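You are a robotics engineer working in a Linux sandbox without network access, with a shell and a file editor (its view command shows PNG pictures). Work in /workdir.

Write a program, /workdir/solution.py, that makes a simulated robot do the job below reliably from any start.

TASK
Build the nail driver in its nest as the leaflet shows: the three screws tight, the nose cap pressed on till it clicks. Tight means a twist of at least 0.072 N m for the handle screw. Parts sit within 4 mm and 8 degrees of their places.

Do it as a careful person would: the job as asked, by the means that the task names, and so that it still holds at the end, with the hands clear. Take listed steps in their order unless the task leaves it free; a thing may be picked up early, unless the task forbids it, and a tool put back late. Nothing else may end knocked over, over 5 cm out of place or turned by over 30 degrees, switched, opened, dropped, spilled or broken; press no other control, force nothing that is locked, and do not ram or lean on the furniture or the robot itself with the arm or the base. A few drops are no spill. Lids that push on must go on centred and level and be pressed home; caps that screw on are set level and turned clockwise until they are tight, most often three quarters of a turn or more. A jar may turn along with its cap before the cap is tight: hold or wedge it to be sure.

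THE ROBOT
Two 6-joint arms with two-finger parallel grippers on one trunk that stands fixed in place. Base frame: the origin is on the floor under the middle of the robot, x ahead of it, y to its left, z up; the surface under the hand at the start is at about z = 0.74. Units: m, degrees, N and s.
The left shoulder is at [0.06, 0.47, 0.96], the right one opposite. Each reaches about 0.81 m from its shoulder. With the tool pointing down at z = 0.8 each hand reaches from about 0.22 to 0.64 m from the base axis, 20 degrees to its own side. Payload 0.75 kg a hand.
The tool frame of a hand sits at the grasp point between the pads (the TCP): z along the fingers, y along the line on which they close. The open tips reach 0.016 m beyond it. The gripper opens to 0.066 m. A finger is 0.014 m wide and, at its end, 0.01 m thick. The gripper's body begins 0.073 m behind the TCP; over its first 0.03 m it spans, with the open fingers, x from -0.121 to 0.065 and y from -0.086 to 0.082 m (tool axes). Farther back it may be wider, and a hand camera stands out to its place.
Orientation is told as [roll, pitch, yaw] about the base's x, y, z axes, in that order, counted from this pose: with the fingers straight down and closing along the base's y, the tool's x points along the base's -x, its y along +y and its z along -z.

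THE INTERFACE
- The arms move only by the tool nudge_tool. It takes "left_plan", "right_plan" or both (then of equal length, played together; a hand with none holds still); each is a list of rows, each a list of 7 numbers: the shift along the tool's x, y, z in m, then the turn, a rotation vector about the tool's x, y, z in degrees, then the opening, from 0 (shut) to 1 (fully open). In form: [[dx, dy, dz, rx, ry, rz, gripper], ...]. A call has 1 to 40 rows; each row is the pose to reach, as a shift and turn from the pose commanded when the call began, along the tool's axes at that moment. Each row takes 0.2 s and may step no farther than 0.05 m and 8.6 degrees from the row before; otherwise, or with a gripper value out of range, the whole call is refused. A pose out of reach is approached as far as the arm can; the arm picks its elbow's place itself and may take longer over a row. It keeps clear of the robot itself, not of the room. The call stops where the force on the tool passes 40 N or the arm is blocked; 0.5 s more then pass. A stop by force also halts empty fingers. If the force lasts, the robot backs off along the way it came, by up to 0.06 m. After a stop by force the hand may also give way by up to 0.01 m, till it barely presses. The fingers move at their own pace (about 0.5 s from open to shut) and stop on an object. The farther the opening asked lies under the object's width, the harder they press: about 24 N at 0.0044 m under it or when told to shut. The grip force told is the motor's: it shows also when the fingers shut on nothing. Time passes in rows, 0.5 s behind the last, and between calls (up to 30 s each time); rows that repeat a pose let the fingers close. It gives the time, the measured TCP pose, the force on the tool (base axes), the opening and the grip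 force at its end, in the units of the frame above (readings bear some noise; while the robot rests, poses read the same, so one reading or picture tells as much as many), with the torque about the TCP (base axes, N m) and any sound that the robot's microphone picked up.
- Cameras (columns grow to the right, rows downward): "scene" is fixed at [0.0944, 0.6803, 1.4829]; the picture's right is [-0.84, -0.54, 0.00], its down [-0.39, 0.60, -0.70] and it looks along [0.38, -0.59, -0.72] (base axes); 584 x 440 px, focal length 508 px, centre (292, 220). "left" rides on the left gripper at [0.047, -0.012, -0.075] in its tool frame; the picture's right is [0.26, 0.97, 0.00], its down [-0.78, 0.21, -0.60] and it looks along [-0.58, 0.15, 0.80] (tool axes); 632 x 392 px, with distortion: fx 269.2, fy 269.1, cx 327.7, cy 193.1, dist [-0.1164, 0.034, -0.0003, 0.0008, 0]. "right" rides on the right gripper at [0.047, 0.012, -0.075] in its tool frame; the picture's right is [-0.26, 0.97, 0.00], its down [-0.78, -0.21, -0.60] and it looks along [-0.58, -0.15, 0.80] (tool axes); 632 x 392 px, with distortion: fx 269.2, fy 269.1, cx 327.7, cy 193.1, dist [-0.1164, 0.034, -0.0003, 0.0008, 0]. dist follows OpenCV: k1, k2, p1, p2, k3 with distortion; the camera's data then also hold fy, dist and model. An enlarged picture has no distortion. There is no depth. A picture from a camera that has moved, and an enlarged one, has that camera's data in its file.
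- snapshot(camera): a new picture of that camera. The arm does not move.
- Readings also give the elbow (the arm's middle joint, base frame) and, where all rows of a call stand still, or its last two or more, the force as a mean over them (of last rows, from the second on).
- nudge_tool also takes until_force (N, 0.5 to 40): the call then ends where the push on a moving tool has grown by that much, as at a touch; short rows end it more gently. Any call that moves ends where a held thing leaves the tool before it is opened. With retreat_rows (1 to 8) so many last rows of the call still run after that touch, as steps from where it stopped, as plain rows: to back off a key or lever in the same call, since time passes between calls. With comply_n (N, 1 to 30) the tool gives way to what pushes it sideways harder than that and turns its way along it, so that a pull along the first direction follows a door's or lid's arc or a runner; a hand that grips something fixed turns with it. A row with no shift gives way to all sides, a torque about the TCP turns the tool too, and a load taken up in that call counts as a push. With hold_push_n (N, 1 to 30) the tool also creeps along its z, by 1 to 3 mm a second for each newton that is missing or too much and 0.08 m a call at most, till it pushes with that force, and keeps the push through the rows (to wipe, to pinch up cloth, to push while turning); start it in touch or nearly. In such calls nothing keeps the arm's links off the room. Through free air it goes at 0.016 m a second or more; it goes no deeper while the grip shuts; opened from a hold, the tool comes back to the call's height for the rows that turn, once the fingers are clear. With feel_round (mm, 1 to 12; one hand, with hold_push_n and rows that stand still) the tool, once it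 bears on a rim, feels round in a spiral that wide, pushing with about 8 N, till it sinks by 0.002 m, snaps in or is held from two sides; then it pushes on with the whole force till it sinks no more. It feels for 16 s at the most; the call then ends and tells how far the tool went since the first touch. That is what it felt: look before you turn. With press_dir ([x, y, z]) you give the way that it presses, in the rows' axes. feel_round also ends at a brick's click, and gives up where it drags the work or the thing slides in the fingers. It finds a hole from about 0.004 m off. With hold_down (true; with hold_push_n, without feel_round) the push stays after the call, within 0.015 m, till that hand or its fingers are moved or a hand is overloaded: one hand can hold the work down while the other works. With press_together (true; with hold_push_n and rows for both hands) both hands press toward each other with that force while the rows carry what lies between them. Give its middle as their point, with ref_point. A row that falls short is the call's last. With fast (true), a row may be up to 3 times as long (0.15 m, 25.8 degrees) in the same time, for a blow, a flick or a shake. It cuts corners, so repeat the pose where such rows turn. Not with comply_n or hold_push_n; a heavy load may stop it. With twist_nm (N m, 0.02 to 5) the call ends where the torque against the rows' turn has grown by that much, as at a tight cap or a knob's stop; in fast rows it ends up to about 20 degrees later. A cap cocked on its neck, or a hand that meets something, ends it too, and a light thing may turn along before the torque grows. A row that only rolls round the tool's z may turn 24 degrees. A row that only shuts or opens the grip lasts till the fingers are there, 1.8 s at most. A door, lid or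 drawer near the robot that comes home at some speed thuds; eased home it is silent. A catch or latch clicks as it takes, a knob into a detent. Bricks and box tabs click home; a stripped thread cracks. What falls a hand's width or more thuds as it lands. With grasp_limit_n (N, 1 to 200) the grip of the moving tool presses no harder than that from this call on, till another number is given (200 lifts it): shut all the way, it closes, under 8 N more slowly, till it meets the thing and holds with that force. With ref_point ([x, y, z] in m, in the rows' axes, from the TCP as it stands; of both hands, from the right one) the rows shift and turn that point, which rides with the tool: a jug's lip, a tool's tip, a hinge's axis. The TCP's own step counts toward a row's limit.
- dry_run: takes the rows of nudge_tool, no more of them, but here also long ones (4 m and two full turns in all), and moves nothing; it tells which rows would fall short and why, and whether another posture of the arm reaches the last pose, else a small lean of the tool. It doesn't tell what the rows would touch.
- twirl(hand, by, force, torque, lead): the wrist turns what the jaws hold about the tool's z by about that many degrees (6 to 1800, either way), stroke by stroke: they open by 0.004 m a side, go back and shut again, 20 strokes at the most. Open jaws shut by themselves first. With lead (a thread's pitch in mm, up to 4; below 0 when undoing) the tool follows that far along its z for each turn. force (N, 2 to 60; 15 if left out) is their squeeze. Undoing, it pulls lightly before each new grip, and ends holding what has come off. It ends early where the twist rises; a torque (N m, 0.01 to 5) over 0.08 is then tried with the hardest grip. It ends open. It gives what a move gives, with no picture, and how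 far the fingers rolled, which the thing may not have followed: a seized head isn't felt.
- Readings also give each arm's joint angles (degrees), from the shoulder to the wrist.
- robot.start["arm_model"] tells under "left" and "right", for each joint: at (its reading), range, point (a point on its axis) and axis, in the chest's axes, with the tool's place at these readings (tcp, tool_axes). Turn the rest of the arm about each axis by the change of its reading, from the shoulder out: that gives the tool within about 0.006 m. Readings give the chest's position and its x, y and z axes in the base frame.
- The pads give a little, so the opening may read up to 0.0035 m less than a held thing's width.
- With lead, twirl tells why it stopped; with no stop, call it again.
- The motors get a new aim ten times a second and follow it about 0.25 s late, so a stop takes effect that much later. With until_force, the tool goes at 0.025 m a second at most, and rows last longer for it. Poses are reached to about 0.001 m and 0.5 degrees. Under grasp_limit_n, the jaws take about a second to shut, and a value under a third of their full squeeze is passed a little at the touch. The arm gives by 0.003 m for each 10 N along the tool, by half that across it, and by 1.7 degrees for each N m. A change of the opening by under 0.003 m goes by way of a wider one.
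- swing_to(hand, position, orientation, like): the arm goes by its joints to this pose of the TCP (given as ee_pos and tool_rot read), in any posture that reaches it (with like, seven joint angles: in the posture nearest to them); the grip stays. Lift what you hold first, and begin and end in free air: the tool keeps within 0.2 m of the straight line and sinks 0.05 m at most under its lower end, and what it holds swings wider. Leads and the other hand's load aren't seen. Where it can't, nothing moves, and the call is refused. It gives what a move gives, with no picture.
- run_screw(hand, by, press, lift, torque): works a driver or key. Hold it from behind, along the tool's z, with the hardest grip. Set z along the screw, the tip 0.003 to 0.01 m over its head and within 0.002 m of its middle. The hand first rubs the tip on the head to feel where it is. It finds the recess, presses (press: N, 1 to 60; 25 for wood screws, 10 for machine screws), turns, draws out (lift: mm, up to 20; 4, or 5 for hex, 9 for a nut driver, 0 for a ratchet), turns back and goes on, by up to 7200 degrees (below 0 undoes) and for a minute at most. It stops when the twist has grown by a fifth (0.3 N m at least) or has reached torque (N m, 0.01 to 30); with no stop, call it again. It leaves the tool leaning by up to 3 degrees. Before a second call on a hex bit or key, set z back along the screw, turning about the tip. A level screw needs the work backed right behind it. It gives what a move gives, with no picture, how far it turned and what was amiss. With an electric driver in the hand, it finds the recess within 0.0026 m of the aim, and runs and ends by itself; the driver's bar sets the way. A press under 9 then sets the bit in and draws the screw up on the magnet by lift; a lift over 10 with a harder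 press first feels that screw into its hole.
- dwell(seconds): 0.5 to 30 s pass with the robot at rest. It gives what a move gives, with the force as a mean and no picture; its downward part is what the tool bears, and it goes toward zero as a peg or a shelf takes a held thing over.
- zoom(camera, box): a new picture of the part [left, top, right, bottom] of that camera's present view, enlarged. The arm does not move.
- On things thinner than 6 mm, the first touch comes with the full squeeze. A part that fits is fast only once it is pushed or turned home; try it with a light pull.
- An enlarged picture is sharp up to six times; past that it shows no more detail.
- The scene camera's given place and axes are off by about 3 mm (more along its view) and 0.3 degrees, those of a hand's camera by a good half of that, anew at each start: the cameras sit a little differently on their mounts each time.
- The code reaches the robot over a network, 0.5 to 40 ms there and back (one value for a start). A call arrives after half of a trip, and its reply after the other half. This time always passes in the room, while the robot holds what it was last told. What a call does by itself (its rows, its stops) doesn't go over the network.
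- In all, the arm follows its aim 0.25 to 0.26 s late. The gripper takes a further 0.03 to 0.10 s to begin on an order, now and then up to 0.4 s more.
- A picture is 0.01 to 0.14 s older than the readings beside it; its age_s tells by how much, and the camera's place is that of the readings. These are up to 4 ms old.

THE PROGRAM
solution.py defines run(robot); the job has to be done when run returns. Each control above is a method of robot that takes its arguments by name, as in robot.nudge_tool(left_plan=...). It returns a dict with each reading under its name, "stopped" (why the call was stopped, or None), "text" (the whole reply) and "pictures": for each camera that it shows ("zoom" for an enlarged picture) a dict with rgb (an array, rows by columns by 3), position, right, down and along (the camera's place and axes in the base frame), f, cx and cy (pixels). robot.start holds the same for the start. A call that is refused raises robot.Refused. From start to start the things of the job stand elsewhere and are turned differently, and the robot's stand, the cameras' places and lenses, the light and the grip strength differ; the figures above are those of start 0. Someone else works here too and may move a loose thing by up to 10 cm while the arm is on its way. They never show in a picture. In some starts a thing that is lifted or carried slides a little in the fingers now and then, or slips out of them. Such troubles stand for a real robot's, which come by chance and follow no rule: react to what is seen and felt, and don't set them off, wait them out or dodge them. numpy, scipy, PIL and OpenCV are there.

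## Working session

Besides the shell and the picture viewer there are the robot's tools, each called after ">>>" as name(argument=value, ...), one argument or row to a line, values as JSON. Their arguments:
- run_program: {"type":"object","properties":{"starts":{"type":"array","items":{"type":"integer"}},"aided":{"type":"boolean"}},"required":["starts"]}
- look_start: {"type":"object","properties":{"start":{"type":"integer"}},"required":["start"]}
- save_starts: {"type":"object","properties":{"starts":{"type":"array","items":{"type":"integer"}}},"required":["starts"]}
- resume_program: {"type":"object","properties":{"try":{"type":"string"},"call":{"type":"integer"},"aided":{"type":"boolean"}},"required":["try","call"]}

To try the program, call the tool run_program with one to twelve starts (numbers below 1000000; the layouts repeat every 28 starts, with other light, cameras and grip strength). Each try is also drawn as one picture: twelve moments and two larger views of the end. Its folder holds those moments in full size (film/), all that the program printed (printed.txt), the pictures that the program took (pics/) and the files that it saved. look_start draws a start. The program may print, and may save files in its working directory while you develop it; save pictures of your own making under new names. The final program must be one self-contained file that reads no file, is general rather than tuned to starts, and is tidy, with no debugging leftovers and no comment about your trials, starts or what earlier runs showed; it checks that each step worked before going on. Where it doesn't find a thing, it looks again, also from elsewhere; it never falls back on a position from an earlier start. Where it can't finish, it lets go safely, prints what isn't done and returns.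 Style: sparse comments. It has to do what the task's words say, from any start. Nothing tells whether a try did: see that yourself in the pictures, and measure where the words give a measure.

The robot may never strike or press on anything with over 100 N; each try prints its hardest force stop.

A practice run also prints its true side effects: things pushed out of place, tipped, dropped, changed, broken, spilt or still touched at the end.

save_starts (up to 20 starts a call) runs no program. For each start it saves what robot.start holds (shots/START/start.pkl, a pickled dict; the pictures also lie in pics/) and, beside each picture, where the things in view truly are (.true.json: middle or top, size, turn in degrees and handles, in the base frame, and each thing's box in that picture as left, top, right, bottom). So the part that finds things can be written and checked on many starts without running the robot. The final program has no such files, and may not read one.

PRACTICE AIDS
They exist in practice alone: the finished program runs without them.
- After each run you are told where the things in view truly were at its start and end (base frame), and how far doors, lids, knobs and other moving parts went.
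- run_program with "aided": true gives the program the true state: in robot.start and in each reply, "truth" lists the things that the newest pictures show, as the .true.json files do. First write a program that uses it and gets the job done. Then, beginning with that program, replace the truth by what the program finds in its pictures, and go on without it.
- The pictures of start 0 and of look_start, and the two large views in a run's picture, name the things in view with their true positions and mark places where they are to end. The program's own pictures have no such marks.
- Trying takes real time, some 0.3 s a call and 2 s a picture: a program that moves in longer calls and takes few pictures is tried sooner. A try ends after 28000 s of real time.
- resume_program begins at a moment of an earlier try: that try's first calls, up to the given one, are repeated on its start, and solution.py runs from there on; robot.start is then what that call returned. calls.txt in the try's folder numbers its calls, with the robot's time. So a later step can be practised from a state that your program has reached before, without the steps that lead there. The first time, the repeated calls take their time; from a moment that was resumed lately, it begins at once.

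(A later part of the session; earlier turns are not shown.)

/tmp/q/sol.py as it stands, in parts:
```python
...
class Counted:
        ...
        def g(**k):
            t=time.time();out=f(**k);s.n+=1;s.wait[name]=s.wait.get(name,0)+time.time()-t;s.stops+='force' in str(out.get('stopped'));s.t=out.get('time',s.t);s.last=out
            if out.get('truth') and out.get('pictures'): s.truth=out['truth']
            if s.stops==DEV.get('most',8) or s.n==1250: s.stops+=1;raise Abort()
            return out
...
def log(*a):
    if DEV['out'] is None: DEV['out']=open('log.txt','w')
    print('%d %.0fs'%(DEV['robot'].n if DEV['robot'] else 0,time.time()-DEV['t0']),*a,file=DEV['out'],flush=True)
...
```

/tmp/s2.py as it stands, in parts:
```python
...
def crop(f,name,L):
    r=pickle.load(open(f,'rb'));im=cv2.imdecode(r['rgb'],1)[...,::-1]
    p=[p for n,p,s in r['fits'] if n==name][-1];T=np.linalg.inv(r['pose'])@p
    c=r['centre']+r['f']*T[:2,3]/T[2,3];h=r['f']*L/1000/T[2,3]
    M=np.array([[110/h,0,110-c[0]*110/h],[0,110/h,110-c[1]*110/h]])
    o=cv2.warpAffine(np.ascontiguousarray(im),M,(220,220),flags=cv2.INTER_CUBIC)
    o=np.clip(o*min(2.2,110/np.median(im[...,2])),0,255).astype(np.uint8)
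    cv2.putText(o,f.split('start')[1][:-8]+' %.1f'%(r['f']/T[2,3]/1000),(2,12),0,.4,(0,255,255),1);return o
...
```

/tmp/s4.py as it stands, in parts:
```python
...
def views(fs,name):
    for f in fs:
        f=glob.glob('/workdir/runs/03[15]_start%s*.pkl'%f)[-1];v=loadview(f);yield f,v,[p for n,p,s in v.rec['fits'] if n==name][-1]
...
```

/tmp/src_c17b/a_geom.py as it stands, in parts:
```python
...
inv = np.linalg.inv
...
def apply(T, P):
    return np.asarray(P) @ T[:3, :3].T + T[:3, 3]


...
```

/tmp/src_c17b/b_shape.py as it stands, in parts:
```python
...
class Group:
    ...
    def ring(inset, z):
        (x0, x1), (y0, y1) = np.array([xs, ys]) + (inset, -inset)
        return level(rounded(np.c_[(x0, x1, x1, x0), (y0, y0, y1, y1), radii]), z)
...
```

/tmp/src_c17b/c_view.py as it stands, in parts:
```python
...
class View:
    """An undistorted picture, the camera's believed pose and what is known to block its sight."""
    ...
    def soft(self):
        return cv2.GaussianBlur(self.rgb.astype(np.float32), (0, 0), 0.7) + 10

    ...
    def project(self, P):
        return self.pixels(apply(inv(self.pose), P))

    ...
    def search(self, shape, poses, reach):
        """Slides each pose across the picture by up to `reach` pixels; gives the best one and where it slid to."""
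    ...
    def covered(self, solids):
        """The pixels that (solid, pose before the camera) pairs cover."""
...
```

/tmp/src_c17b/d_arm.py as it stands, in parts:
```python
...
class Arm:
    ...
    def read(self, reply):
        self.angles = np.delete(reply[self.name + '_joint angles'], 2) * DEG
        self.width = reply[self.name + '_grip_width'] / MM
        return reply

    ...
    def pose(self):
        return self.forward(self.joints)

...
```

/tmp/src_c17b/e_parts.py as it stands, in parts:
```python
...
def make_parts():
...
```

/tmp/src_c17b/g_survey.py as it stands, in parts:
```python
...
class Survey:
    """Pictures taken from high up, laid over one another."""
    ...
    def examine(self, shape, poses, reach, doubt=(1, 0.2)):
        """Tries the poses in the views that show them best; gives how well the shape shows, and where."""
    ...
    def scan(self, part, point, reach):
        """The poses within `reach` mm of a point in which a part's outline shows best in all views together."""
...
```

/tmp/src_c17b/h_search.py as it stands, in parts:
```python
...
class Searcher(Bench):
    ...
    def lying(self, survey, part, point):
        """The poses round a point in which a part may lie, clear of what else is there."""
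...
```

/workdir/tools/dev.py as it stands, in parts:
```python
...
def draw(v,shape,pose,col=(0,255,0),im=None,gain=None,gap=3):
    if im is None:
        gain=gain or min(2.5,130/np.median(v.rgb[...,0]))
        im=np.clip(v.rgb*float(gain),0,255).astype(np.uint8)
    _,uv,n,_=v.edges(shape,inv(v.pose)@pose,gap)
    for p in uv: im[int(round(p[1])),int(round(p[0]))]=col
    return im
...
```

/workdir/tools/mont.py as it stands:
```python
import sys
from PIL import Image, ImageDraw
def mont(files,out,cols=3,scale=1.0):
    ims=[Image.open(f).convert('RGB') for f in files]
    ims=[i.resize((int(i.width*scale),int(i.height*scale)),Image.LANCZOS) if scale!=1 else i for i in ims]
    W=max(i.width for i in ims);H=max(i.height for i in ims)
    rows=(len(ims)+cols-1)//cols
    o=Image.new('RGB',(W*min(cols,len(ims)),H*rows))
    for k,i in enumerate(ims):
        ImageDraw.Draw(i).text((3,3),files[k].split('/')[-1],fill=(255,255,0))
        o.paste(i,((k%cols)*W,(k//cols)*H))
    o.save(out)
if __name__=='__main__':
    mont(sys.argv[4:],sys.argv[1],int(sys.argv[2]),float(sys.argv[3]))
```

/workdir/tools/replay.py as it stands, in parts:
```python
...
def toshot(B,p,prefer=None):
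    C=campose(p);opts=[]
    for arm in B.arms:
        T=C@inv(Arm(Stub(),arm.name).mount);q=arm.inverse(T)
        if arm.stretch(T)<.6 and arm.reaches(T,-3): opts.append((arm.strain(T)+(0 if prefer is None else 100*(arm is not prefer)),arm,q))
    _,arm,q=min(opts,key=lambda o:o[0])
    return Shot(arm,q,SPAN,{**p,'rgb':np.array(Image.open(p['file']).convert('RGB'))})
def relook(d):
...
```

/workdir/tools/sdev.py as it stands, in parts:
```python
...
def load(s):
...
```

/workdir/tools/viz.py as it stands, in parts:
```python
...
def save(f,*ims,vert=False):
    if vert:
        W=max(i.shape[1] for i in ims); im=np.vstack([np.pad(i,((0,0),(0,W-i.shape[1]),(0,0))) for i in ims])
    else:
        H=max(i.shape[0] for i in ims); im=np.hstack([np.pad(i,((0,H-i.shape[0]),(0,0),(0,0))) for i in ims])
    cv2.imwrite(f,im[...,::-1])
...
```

View /tmp/m1.png

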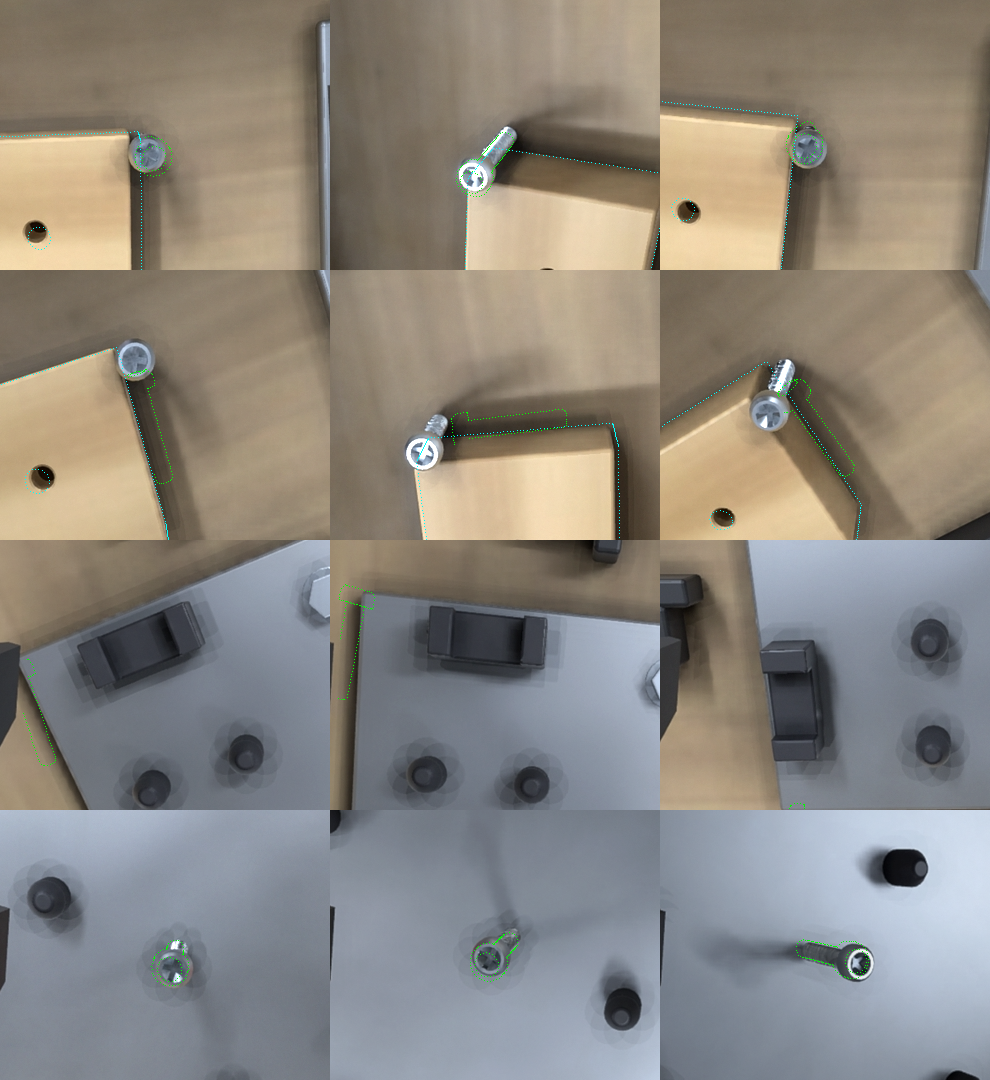

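```bash
cd /workdir; grep -h "inspect screw" runs/04[0-5]_start*/log.txt runs/03[6-9]_start*/log.txt 2>/dev/null | head -5; python - <<'E'
import glob,re,numpy as np,collections
H=collections.Counter();rows=[]
for f in sorted(glob.glob('/workdir/runs/0[34]*_start*/log.txt')):
    for l in open(f):
        if 'inspect screw' in l:
            m=re.search(r'\] (\d+) (\d\.\d\d)',l)
            if m:
                s=float(m.group(2));up='1.])' in l.split('array')[-1].replace(' ','')[-7:] 
                H[(round(s*20)/20,up)]+=1
                if .55<s<.74: rows.append((f.split('/')[3],l.strip()[:170]))
for k in sorted(H): print(k,H[k])
for r in rows[-60:]: print(*r)
E
```

```text
88 417s inspect screw [282.   106.   754.45] 5 0.89 (array([283.67, 106.  , 754.45]), array([0., 0., 1.]))
95 441s inspect screw [ 372.   -150.    754.45] 4 0.82 (array([ 373.19, -150.92,  754.45]), array([0., 0., 1.]))
102 465s inspect screw [322.   122.   748.64] 4 0.87 (array([320.53, 121.14, 759.55]), array([0., 0., 1.]))
130 555s inspect screw [345.23 152.35 755.  ] 1 0.81 (array([344.93, 152.54, 754.45]), array([0., 0., 1.]))
153 638s inspect screw [383.12 163.14 755.  ] 4 0.80 (array([382.33, 164.23, 754.45]), array([0., 0., 1.]))
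(0.0, False) 9
(0.15, False) 2
(0.2, False) 7
(0.2, True) 1
(0.25, False) 15
(0.3, False) 17
(0.3, True) 2
(0.35, False) 12
(0.35, True) 1
(0.4, False) 24
(0.4, True) 3
(0.45, False) 19
(0.45, True) 1
(0.5, False) 13
(0.5, True) 1
(0.55, False) 17
(0.55, True) 1
(0.6, False) 24
(0.6, True) 7
(0.65, False) 31
(0.65, True) 21
(0.7, False) 41
(0.7, True) 27
(0.75, False) 40
(0.75, True) 48
(0.8, False) 30
(0.8, True) 52
(0.85, False) 15
(0.85, True) 24
(0.9, False) 10
(0.9, True) 5
(0.95, False) 1
(0.95, True) 1
042_start196 88 1040s inspect screw [282.   106.   754.45] 5 0.62 (array([282.63, 105.64, 754.45]), array([0., 0., 1.]))
042_start196 134 1192s inspect screw [362.4  164.89 755.  ] 4 0.64 (array([362.77, 166.21, 754.45]), array([0., 0., 1.]))
042_start197 95 1012s inspect screw [422.   -64.   759.55] 3 0.67 (array([424.79, -63.37, 759.55]), array([0., 0., 1.]))
042_start197 126 1109s inspect screw [ 379.09 -122.21  755.  ] 4 0.69 (array([ 389.  , -111.14,  748.64]), array([-1. ,  0. ,  0.1]))
042_start197 144 1163s inspect screw [ 391.54 -106.94  755.  ] 4 0.63 (array([392.49, -97.6 , 748.64]), array([-1. ,  0. ,  0.1]))
042_start197 169 1236s inspect screw [ 389.63 -209.72  755.  ] 2 0.66 (array([ 389.6 , -210.34,  754.45]), array([0., 0., 1.]))
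042_start198 85 952s inspect screw [ 300.   -222.    754.45] 4 0.72 (array([ 299.82, -221.39,  754.45]), array([0., 0., 1.]))
042_start198 97 996s inspect screw [350.   -36.   759.55] 3 0.67 (array([351.31, -36.21, 759.55]), array([0., 0., 1.]))
042_start200 93 997s inspect screw [370.   -62.   759.55] 4 0.65 (array([370.45, -62.09, 759.55]), array([0., 0., 1.]))
042_start200 99 1021s inspect screw [364.   -18.   759.55] 4 0.73 (array([365.27, -16.85, 759.55]), array([0., 0., 1.]))
042_start204 99 1018s inspect screw [360.   -10.   759.55] 4 0.69 (array([359.66,  -9.09, 759.55]), array([0., 0., 1.]))
042_start204 140 1151s inspect screw [332.71  -8.11 755.  ] 4 0.67 (array([333.7 ,  -8.33, 759.55]), array([0., 0., 1.]))
042_start205 124 1128s inspect screw [368.   -84.   759.55] 2 0.71 (array([367.26, -84.37, 759.55]), array([0., 0., 1.]))
042_start205 130 1149s inspect screw [ 342.   -146.    759.55] 4 0.65 (array([ 341.04, -147.71,  759.55]), array([0., 0., 1.]))
042_start205 136 1170s inspect screw [328.   -24.   748.64] 4 0.65 (array([321.45, -27.29, 759.55]), array([0., 0., 1.]))
042_start205 157 1239s inspect screw [ 330.77 -113.08  755.  ] 4 0.65 (array([ 328.59, -113.64,  759.55]), array([0., 0., 1.]))
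042_start208 93 996s inspect screw [ 374.   -160.    754.45] 4 0.72 (array([ 373.98, -160.08,  754.45]), array([0., 0., 1.]))
042_start212 169 1263s inspect screw [346.    26.   759.55] 2 0.58 (array([340.84,  16.98, 759.55]), array([0., 0., 1.]))
043_start226 85 359s inspect screw [ 298.   -222.    754.45] 4 0.69 (array([ 299.  , -221.98,  754.45]), array([0., 0., 1.]))
043_start226 91 384s inspect screw [332.   -96.   748.64] 4 0.65 (array([329.92, -96.49, 759.55]), array([0., 0., 1.]))
043_start226 97 400s inspect screw [350.   -38.   759.55] 3 0.67 (array([350.05, -36.18, 759.55]), array([0., 0., 1.]))
043_start229 93 454s inspect screw [ 464.   -196.    754.45] 4 0.63 (array([ 463.53, -195.02,  754.45]), array([0., 0., 1.]))
043_start229 99 468s inspect screw [ 426.   -228.    754.45] 4 0.58 (array([ 426.93, -226.57,  754.45]), array([0., 0., 1.]))
043_start229 126 528s inspect screw [ 406.26 -179.73  755.  ] 4 0.67 (array([ 406.62, -180.79,  754.45]), array([0., 0., 1.]))
043_start229 148 584s inspect screw [376.31 -50.82 755.  ] 4 0.62 (array([376.73, -51.64, 759.55]), array([0., 0., 1.]))
043_start238 138 491s inspect screw [337.74  52.92 755.  ] 2 0.72 (array([338.55,  54.38, 754.45]), array([0., 0., 1.]))
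043_start239 83 419s inspect screw [366.   -72.   754.45] 4 0.71 (array([364.57, -72.7 , 754.45]), array([0., 0., 1.]))
043_start241 86 383s inspect screw [ 482.   -238.    754.45] 4 0.73 (array([ 481.77, -237.62,  754.45]), array([0., 0., 1.]))
043_start242 93 366s inspect screw [ 374.   -228.    754.45] 4 0.72 (array([ 373.79, -227.26,  754.45]), array([0., 0., 1.]))
043_start245 94 444s inspect screw [340.   -68.   754.45] 4 0.67 (array([340.14, -68.54, 754.45]), array([0., 0., 1.]))
043_start245 101 469s inspect screw [530.   -22.   743.54] 4 0.63 (array([521.16, -22.64, 743.54]), array([-1. ,  0. ,  0.1]))
043_start245 708 1987s inspect screw [521.16 -22.64 755.  ] 4 0.67 (array([512.11,   0.63, 743.54]), array([-1. ,  0. ,  0.1]))
043_start245 729 2031s inspect screw [512.11   0.63 755.  ] 6 0.59 (array([529.74, -19.58, 743.54]), array([-1. ,  0. ,  0.1]))
043_start245 737 2054s inspect screw [529.74 -19.58 743.54] 4 0.71 (array([528.84, -20.15, 743.54]), array([-1. ,  0. ,  0.1]))
043_start245 767 2121s inspect screw [380.22  25.65 755.  ] 4 0.64 (array([380.8 ,  25.34, 748.64]), array([-1. ,  0. ,  0.1]))
043_start246 126 446s inspect screw [336.51  -9.56 755.  ] 4 0.69 (array([334.84,  -9.4 , 759.55]), array([0., 0., 1.]))
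043_start247 87 345s inspect screw [ 412.   -182.    754.45] 4 0.69 (array([ 411.44, -181.97,  754.45]), array([0., 0., 1.]))
043_start247 100 394s inspect screw [322.   -78.   759.55] 4 0.66 (array([322.32, -77.74, 759.55]), array([0., 0., 1.]))
043_start247 121 451s inspect screw [ 355.53 -181.94  755.  ] 4 0.71 (array([ 354.37, -181.85,  754.45]), array([0., 0., 1.]))
044_start226 85 205s inspect screw [ 298.   -222.    754.45] 4 0.70 (array([ 298.6 , -221.94,  754.45]), array([0., 0., 1.]))
044_start226 91 217s inspect screw [348.   -38.   759.55] 4 0.69 (array([350.09, -37.  , 759.55]), array([0., 0., 1.]))
044_start226 97 231s inspect screw [332.   -96.   748.64] 4 0.62 (array([329.84, -96.64, 759.55]), array([0., 0., 1.]))
045_start1011 92 291s inspect screw [ 390.   -168.    754.45] 4 0.73 (array([ 390.55, -168.21,  754.45]), array([0., 0., 1.]))
045_start1014 87 270s inspect screw [ 424.   -260.    754.45] 4 0.62 (array([ 423.65, -259.15,  754.45]), array([0., 0., 1.]))
045_start1014 125 345s inspect screw [ 359.04 -179.43  755.  ] 4 0.70 (array([ 359.03, -180.05,  754.45]), array([0., 0., 1.]))
045_start1015 121 366s inspect screw [ 381.12 -116.71  755.  ] 4 0.67 (array([ 381.  , -116.29,  759.55]), array([0., 0., 1.]))
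045_start1018 87 270s inspect screw [388.   -14.   759.55] 3 0.65 (array([391.13, -17.28, 759.55]), array([0., 0., 1.]))
045_start1018 93 281s inspect screw [368.   -72.   759.55] 4 0.71 (array([368.95, -72.17, 759.55]), array([0., 0., 1.]))
045_start1018 121 334s inspect screw [378.47 102.74 755.  ] 3 0.70 (array([378.35, 101.94, 754.45]), array([0., 0., 1.]))
045_start1018 144 369s inspect screw [326.08 -61.4  755.  ] 4 0.73 (array([325.3 , -61.77, 759.55]), array([0., 0., 1.]))
045_start1019 117 332s inspect screw [ 333.75 -170.99  755.  ] 4 0.72 (array([ 333.18, -169.41,  759.55]), array([0., 0., 1.]))
045_start1021 174 466s inspect screw [ 432.   -258.    754.45] 4 0.72 (array([ 432.04, -258.61,  754.45]), array([0., 0., 1.]))
045_start1021 180 478s inspect screw [ 402.   -158.    754.45] 4 0.73 (array([ 402.63, -158.11,  754.45]), array([0., 0., 1.]))
045_start1021 206 528s inspect screw [457.62 114.65 755.  ] 4 0.73 (array([458.12, 113.9 , 754.45]), array([0., 0., 1.]))
045_start1027 87 269s inspect screw [ 444.   -374.    754.45] 4 0.71 (array([ 442.71, -373.48,  754.45]), array([0., 0., 1.]))
045_start1027 99 297s inspect screw [ 414.   -314.    754.45] 4 0.70 (array([ 413.07, -312.3 ,  754.45]), array([0., 0., 1.]))
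045_start1027 474 1210s inspect screw [ 442.71 -373.48  755.  ] 4 0.72 (array([ 442.7 , -374.1 ,  754.45]), array([0., 0., 1.]))
045_start1028 87 277s inspect screw [346.     6.   754.45] 3 0.70 (array([345.68,   7.25, 754.45]), array([0., 0., 1.]))
045_start1032 92 268s inspect screw [486.    10.   754.45] 4 0.70 (array([485.86,  10.62, 754.45]), array([0., 0., 1.]))
045_start1032 490 1151s inspect screw [ 326.   -456.    743.54] 3 0.72 (array([ 332.96, -461.59,  743.54]), array([-1. ,  0. ,  0.1]))
```

```bash
cd /workdir; cat tools/main.py tools/main_dev.py tools/harness.py tools/build.sh
```

```text
def run(robot):
    cv2.setNumThreads(1)
    builder = Builder(robot)
    for step in (builder.build, builder.leave):
        try:
            step()
        except Exception as error:
            print('Stopped:', error)
    print('\n'.join('Not done: ' + step for step in builder.undone()) or 'The nail driver is built.')
def run(robot):
    cv2.setNumThreads(1)
    B=begin(robot,Builder)
    import re
    k=int(re.search(r'start(\d+)',os.getcwd())[1])
    DEV['short']=k in SHORT
    DEV['inner']=k in INNER
    try: B.build()
    except Abort: log('ABORT');return
    except Exception: log(traceback.format_exc())
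    try: B.leave()
    except Exception: log(traceback.format_exc())
    log('UNDONE',B.undone());print('UNDONE',B.undone()[:2]);checkpoint(B,'end')
    try: final()
    except Exception: log(traceback.format_exc())
SHORT=()
INNER=()

# ---- development harness
import pickle, os, time, traceback
np.set_printoptions(precision=2,suppress=True,linewidth=200)
U6=np.r_[[MM]*3,[DEG]*3]
class Abort(Exception): pass
class Counted:
    def __init__(s,r): s.r,s.n,s.start,s.truth,s.t=r,0,r.start,[],0;s.Refused=r.Refused;s.wait={};s.stops=0;s.start={**pickle.load(open('/workdir/shots/0/start.pkl','rb')),**r.start}
    def __getattr__(s,name):
        f=getattr(s.r,name)
        def g(**k):
            t=time.time();out=f(**k);s.n+=1;s.wait[name]=s.wait.get(name,0)+time.time()-t;s.stops+='force' in str(out.get('stopped'));s.t=out.get('time',s.t);s.last=out
            if out.get('truth') and out.get('pictures'): s.truth=out['truth']
            if s.stops==DEV.get('most',8) or s.n==1250: s.stops+=1;raise Abort()
            return out
        return g
DEV=dict(robot=None,view=None,im=None,k=0,t0=time.time(),out=None)
def log(*a):
    if DEV['out'] is None: DEV['out']=open('log.txt','w')
    print('%d %.0fs'%(DEV['robot'].n if DEV['robot'] else 0,time.time()-DEV['t0']),*a,file=DEV['out'],flush=True)
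def show(view,thing,pose,share):
    if not hasattr(view,'dev'):
        view.dev=D={};D['k']=0;DEV['i']=DEV.get('i',0)+1;D['name']='v%04d_%03d'%(DEV['robot'].n,DEV['i'])
        D['im']=np.clip(view.rgb*float(min(2.2,110/np.median(view.rgb[...,0]))),0,255).astype(np.uint8)
        D['rec']=dict(rgb=cv2.imencode('.png',view.rgb,[cv2.IMWRITE_PNG_COMPRESSION,1])[1],f=view.f,centre=view.centre,pose=view.pose,fits=[],
            blockers=[(next((t.name for t in DEV['B'].things if t.shape is s),99. if s is PALM else float(abs(s.solids[0].corners[:,1]).min()*2000-.2)),view.pose@inv(b)) for s,b,_,_ in view.blockers])
    D=view.dev;im=D['im'];col=[(0,255,0),(0,255,255),(255,255,0),(255,0,255)][D['k']%4];D['k']+=1
    for p in view.edges(thing.shape,inv(view.pose)@pose,4)[1]: im[int(round(p[1])),int(round(p[0]))]=col
    cv2.putText(im,'%s %.2f'%(thing.name,share),(3,14+14*D['k']),0,.45,col,1)
    cv2.imwrite(D['name']+'.jpg',im[...,::-1],[cv2.IMWRITE_JPEG_QUALITY,92]);D['rec']['fits'].append((thing.name,pose,share));pickle.dump(D['rec'],open(D['name']+'.pkl','wb'))
def checkpoint(B,name):
    st=dict(things=[{k:v for k,v in t.__dict__.items() if k in('pose','fitted','cradled','state','home','tight')} for t in B.things],
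      arms=[{k:(B.things.index(v) if k=='held' and v else v) for k,v in a.__dict__.items() if k!='robot'} for a in B.arms],
      B={k:v for k,v in B.__dict__.items() if k in('floor','edge','random','memo')},active=B.active and B.active.name,n=B.robot.n)
    pickle.dump(st,open('state_%s.pkl'%name,'wb'));log('CHECKPOINT',name,'cpu %.0f'%time.process_time(),{k:int(v) for k,v in B.robot.wait.items()})
def restore(B,f):
    st=pickle.load(open(f,'rb'))
    for t,d in zip(B.things,st['things']): t.__dict__.update(d)
    for a,d in zip(B.arms,st['arms']):
        a.__dict__.update(d)
        if d['held'] is not None: a.held=B.things[d['held']]
    B.__dict__.update(st['B']);B.active=st['active'] and getattr(B,st['active']);B.robot.n=st['n']
    if B.parts[7].fitted: B.close_up()
def begin(robot,cls):
    DEV['robot']=robot=Counted(robot);DEV['t0']=time.time();DEV['B']=B=cls(robot);return B
def tr(part):
    name={'pegged half':'pegged','drilled half':'drilled','ram':'brass','button':'release','screw':'handle screw','driver':'electric','tube':'nail tube'}.get(part.name,part.name)
    return [(t['centre'],t.get('tilt'),t.get('yaw')) for t in DEV['robot'].truth if name in t['name'] and 'centre' in t]
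TN={'pegged half':'pegged','drilled half':'drilled','ram':'brass','button':'release','screw':'handle screw','driver':'electric','tube':'nail tube'}
def halfframe():
    B=DEV['B']
    for t in DEV['robot'].truth:
        if 'pegged' in t['name'] and B.parts[0].fitted: DEV['H']=flat(*t['centre'],t['yaw']*DEG)@shift(-74.85,42.4,-11)
    return DEV.get('H',B.nest.pose)
def off(part):
    H=halfframe();L=[t for t in DEV['robot'].truth if TN.get(part.name,part.name) in t['name'] and 'tilt' in t]
    if not L: return 'T-'
    want=apply(part.home,part.shape.middle if part.name!='pegged half' else np.array([74.85,-42.4,11])*MM)
    t=min(L,key=lambda t:norm(apply(inv(H),t['centre'])-want))
    return 'T%s t%s y%s'%(((apply(inv(H),t['centre'])-want)/MM).round(0).astype(int).tolist(),t['tilt'],t['yaw'])
def bit():
    B=DEV['B']
    if not B.robot.start.get('truth') and not DEV['robot'].truth: return ''
    DEV['robot'].zoom(camera='right',box=[0,0,632,392]);T=DEV['robot'].truth
    sh=[t for t in T if 'shaft' in t['name']];S=[t for t in T if t['name']=='handle screw']
    if not sh: return 'B-'
    sh=sh[0];p=np.array(sh['pivot'])
    if not S: return 'B%s'%(p/MM)
    s=min(S,key=lambda t:norm(t['centre']-p))
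    return 'B%s z%.0f sz%.0f ax%s turn %.0f yaw %.0f'%(((p-s['centre'])[:2]/MM).round(0),p[2]/MM-780,s['centre'][2]/MM-769.5,sh['axis'][:2],sh['now'],s['yaw'])
def said(r): return [l for l in r['text'].split('\n') if not l.startswith(('left','right','chest','time'))],r['right_ft_force']
def final():
    B=DEV['B']
    for p in B.parts[:12]:
        log('FINAL',p.name,off(p))
Bench.part=lambda self,name: next(t for t in self.things if t.name==name)
#!/bin/sh
cd /workdir; cat src/[a-y]_*.py "$@" > solution.py; python3 -m py_compile solution.py
```

```bash
cd /workdir; cat > /tmp/t5.py <<'E'
exec(open('/workdir/tools/sdev.py').read())
import re,os
from PIL import Image,ImageDraw
part=make_parts()[8];D=[]
for f in sorted(glob.glob('/workdir/runs/04[0-5]_start*/log.txt')):
    d=os.path.dirname(f)
    for l in open(f):
        if 'inspect screw' in l:
            m=re.search(r'\] (\d+) (\d\.\d\d)',l);n=int(l.split()[0]);s=float(m.group(2))
            if s<.42: continue
            recs=[pickle.load(open(g,'rb')) for g in sorted(glob.glob(d+'/v%04d_*.pkl'%n))]
            recs=[r for r in recs if r['fits'][0][0]=='screw' and abs(r['fits'][0][2]-s)<.006]
            if recs: D.append(dict(run=d.split('/')[-1],n=n,s=s,recs=recs))
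print(len(D),sum(d['s']<.66 for d in D))
pickle.dump(D,open('/tmp/screwset.pkl','wb'))
def vw(r): return View(dict(rgb=cv2.imdecode(r['rgb'],1),f=r['f'],cx=r['centre'][0]+.5,cy=r['centre'][1]+.5),r['pose'])
low=sorted([k for k,d in enumerate(D) if d['s']<.655],key=lambda k:D[k]['s'])
W=120;cols=13;o=Image.new('RGB',(W*cols,W*((len(low)+cols-1)//cols)))
for i,k in enumerate(low):
    r=D[k]['recs'][-1];v=vw(r);T=r['fits'][0][1];im=draw(v,part.shape,T,gap=8)
    u,w=v.project(apply(T,part.shape.middle)).astype(int)
    im=Image.fromarray(im).crop((u-80,w-80,u+80,w+80)).resize((W,W),Image.LANCZOS);ImageDraw.Draw(im).text((2,2),'%d %.2f'%(k,D[k]['s']),fill=(255,255,0))
    o.paste(im,(i%cols*W,i//cols*W))
o.save('/tmp/m1.png')
E
python /tmp/t5.py
```

```text
204 29
```

View /tmp/m1.png

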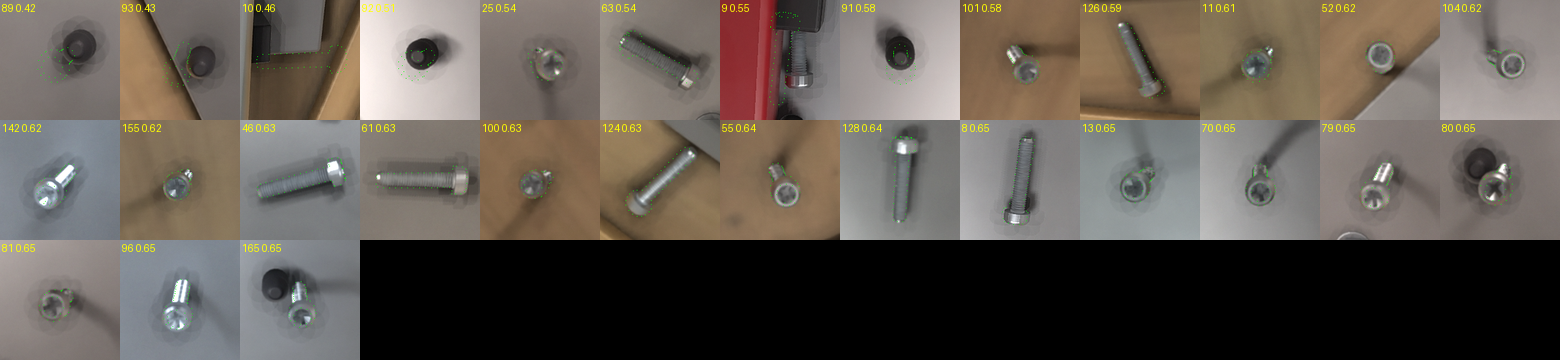

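```bash
cd /workdir; cat > /tmp/t6.py <<'E'
exec(open('/workdir/tools/replay.py').read())
def log(*a): pass
def show(*a): pass
part=make_parts()[8];D=pickle.load(open('/tmp/screwset.pkl','rb'))
def vw(r): return View(dict(rgb=cv2.imdecode(r['rgb'],1),f=r['f'],cx=r['centre'][0]+.5,cy=r['centre'][1]+.5),r['pose'])
def feats(v,T):
    m=v.covered([(s,inv(v.pose)@T) for s in part.shape.solids]);g=np.log(v.soft.mean(axis=2))
    big=cv2.dilate(m,np.ones((5,5)))>0;ring=(cv2.dilate(m,np.ones((31,31)))-cv2.dilate(m,np.ones((15,15))))>0
    if big.sum()<10 or ring.sum()<10: return [np.nan]*3
    ridge=cv2.morphologyEx(g,cv2.MORPH_TOPHAT,np.ones((9,9)))
    return [np.median(g[m>0])-np.median(g[ring]),np.percentile(g[big],97)-np.median(g[ring]),np.percentile(ridge[big],95)]
F=np.array([np.nanmean([feats(vw(r),r['fits'][0][1]) for r in d['recs']],axis=0) for d in D])
false=[89,93,10,90,9,91]
print('false');[print(k,D[k]['s'],F[k]) for k in false]
t=np.array([k for k in range(len(D)) if k not in false]);print('true',np.percentile(F[t],[0,1,5,25,50,75,100],axis=0).T)
for k in t[np.argsort(F[t,2])[:8]]: print(k,D[k]['run'],D[k]['n'],D[k]['s'],F[k])
B,P=relook('runs/046_start2004');pickle.dump((B.left.offsets,B.right.offsets),open('/tmp/o2004.pkl','wb'))
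N={int(os.path.basename(p['file']).split('_')[0]):p for p in P};part=B.screws[0];ims=[]
for ids,arm in (((119,121,124),B.right),((126,128,131),B.right),((133,135,137),B.right),((213,215,217),B.right),((196,198,200),B.left)):
    S=Survey(B,[toshot(B,N[k],arm) for k in ids if k in N]);v=S.views[0];d=v.pose[:3,:3]@np.r_[(v.size/2-v.centre)/v.f,1];pt=v.pose[:3,3]+d*(.755-v.pose[2,3])/d[2]
    print(ids,pt*1000);poses=B.lying(S,part,pt)
    for T in S.scan(part,pt,19):
        sc,p=S.examine(part.shape,[T],3)
        if p is not None: print('   ',apply(p,part.shape.middle)*1000,T[2,:3].round(1),any(np.allclose(T,U) for U in poses),'%.2f'%sc,np.nanmean([feats(v,p) for v in S.views],axis=0))
E
python /tmp/t6.py
```

```text
false
89 0.42 [-0.8   0.02  0.07]
93 0.43 [-0.37  0.12  0.15]
10 0.46 [-0.16  0.48  0.08]
90 0.78 [-0.14  0.49  0.46]
9 0.55 [-0.2   0.29  0.19]
91 0.58 [-0.44  0.02  0.08]
true [[-0.71 -0.34 -0.24 -0.11 -0.04 -0.    0.51]
 [-0.01  0.03  0.14  0.3   0.42  0.52  1.1 ]
 [ 0.09  0.11  0.23  0.35  0.43  0.51  0.71]]
92 042_start212 176 0.51 [-0.71 -0.01  0.09]
128 043_start245 767 0.64 [-0.02  0.55  0.1 ]
64 042_start197 832 0.83 [-0.    0.76  0.11]
63 042_start197 760 0.54 [-0.15  0.34  0.12]
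42 041_start189 102 0.87 [0.06 0.41 0.13]
60 042_start197 126 0.69 [-0.03  0.43  0.16]
126 043_start245 729 0.59 [-0.    0.5   0.17]
61 042_start197 144 0.63 [0.1  0.47 0.17]
(119, 121, 124) [255.01 -74.51 755.  ]
    [272.72 -79.94 743.54] [-1.   0.   0.1] False 0.57 [-0.37  0.33  0.2 ]
    [272.01 -79.3  743.54] [-1.   0.   0.1] False 0.42 [-0.36  0.28  0.18]
    [258.74 -78.61 754.45] [0. 0. 1.] False 0.80 [0.1  0.47 0.43]
    [269.87 -76.84 743.54] [-1.   0.   0.1] False 0.25 [-0.11  0.27  0.17]
(126, 128, 131) [271.7  -74.55 755.  ]
    [275.58 -76.89 743.54] [-1.   0.   0.1] False 0.46 [-0.26  0.33  0.1 ]
    [273.96 -80.45 743.54] [-1.   0.   0.1] False 0.45 [-0.49  0.51  0.2 ]
    [270.67 -76.07 743.54] [-1.   0.   0.1] False 0.32 [-0.12  0.66  0.39]
    [258.75 -77.79 754.45] [0. 0. 1.] False 0.87 [0.22 0.88 0.69]
(133, 135, 137) [376.39 -12.14 755.  ]
    [392.54 -14.99 743.54] [-1.   0.   0.1] False 0.37 [-0.22  0.04  0.01]
    [392.31 -15.76 748.64] [-1.   0.   0.1] False 0.32 [-0.26  0.04  0.01]
    [394.05 -14.21 743.54] [-1.   0.   0.1] False 0.33 [-0.27  0.05  0.01]
    [393.5  -11.68 743.54] [-1.   0.   0.1] False 0.36 [-0.38  0.02  0.01]
    [392.28 -15.76 748.64] [-1.   0.   0.1] False 0.28 [-0.05  0.05  0.01]
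    [388.49 -23.82 748.64] [-1.   0.   0.1] False 0.26 [-0.09  0.05  0.01]
(213, 215, 217) [353.01  -9.17 755.  ]
    [357.56 -11.94 748.64] [-1.   0.   0.1] False 0.71 [-0.52 -0.05  0.1 ]
    [358.7  -12.53 748.64] [-1.   0.   0.1] False 0.65 [-0.49  0.02  0.12]
    [357.58 -12.   748.64] [-1.   0.   0.1] False 0.32 [-0.39  0.21  0.1 ]
    [340.02 -23.55 759.55] [0. 0. 1.] False 0.23 [-0.06  0.3   0.15]
    [350.61 -22.26 762.54] [-1.   0.   0.1] False 0.36 [-0.38  0.08  0.15]
    [345.15 -20.06 762.54] [-1.   0.   0.1] False 0.29 [-0.31  0.18  0.11]
    [348.71 -22.76 762.54] [-1.   0.   0.1] False 0.39 [-0.36  0.17  0.12]
(196, 198, 200) [312.28  77.31 755.  ]
    [309.45  88.42 748.64] [-1.   0.   0.1] False 0.18 [0.01 0.08 0.01]
    [323.23  95.63 748.64] [-1.   0.   0.1] False 0.21 [-0.2   0.07  0.04]
    [325.88  97.68 748.64] [-1.   0.   0.1] False 0.25 [-0.16  0.06  0.04]
    [327.63  85.93 759.55] [0. 0. 1.] False 0.49 [-0.48  0.    0.06]
```

```bash
cd /workdir; head -12 /tmp/t6.py > /tmp/t7.py; cat >> /tmp/t7.py <<'E'
false=[89,93,10,92,9,91]
t=np.array([k for k in range(len(D)) if k not in false])
for name,G in (('F0',F[:,0]),('F1',F[:,1]),('sum',F[:,0]+F[:,1]),('all',F.sum(axis=1))):
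    print(name,'false',G[false],'true',[(k,round(float(G[k]),2),D[k]['s']) for k in t[np.argsort(G[t])[:8]].tolist()])
ks=t[np.argsort(F[t,0]+F[t,1])[:8]]
from PIL import ImageDraw
W=130;o=Image.new('RGB',(W*8,W*3))
for i,k in enumerate(ks):
  for j,r in enumerate(D[k]['recs'][:3]):
    v=vw(r);T=r['fits'][0][1];im=draw(v,part.shape,T,gap=8)
    u,w=v.project(apply(T,part.shape.middle)).astype(int)
    im=Image.fromarray(im).crop((u-80,w-80,u+80,w+80)).resize((W,W),Image.LANCZOS);ImageDraw.Draw(im).text((2,2),'%d %s'%(k,np.array(feats(v,T)).round(2)),fill=(255,255,0))
    o.paste(im,(i*W,j*W))
o.save('/tmp/m1.png')
E
sed -i '/^false=\[89,93,10,90/d' /tmp/t7.py; python /tmp/t7.py
```

```text
F0 false [-0.8  -0.37 -0.16 -0.71 -0.2  -0.44] true [(59, -0.34, 0.83), (20, -0.34, 0.85), (156, -0.32, 0.83), (31, -0.31, 0.84), (190, -0.3, 0.89), (8, -0.28, 0.65), (166, -0.26, 0.71), (7, -0.26, 0.82)]
F1 false [ 0.02  0.12  0.48 -0.01  0.29  0.02] true [(16, 0.03, 0.76), (162, 0.03, 0.82), (121, 0.06, 0.8), (26, 0.07, 0.68), (78, 0.08, 0.71), (87, 0.09, 0.78), (50, 0.12, 0.8), (6, 0.13, 0.81)]
sum false [-0.78 -0.25  0.32 -0.71  0.1  -0.42] true [(16, -0.21, 0.76), (162, -0.2, 0.82), (121, -0.17, 0.8), (78, -0.16, 0.71), (156, -0.16, 0.83), (59, -0.11, 0.83), (6, -0.11, 0.81), (8, -0.11, 0.65)]
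all false [-0.71 -0.1   0.4  -0.63  0.29 -0.34] true [(8, 0.06, 0.65), (162, 0.06, 0.82), (16, 0.06, 0.76), (26, 0.15, 0.68), (121, 0.16, 0.8), (78, 0.19, 0.71), (164, 0.19, 0.67), (87, 0.19, 0.78)]
```

View /tmp/m1.png

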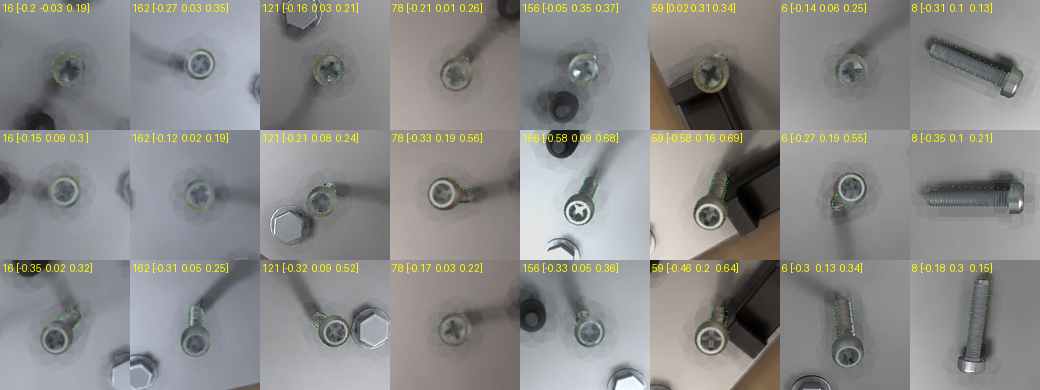

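```bash
cd /workdir/runs/046_start2008/pics; ls | grep zoom.png | sort -n | awk -F_ '$1>=640 && $1<=965' | wc -l;  ls | grep zoom.png | sort -n | awk -F_ '$1>=640 && $1<=800' | head -48 | xargs python ../../../tools/mont.py /tmp/m2.png 8 0.31
```

```text
151
```

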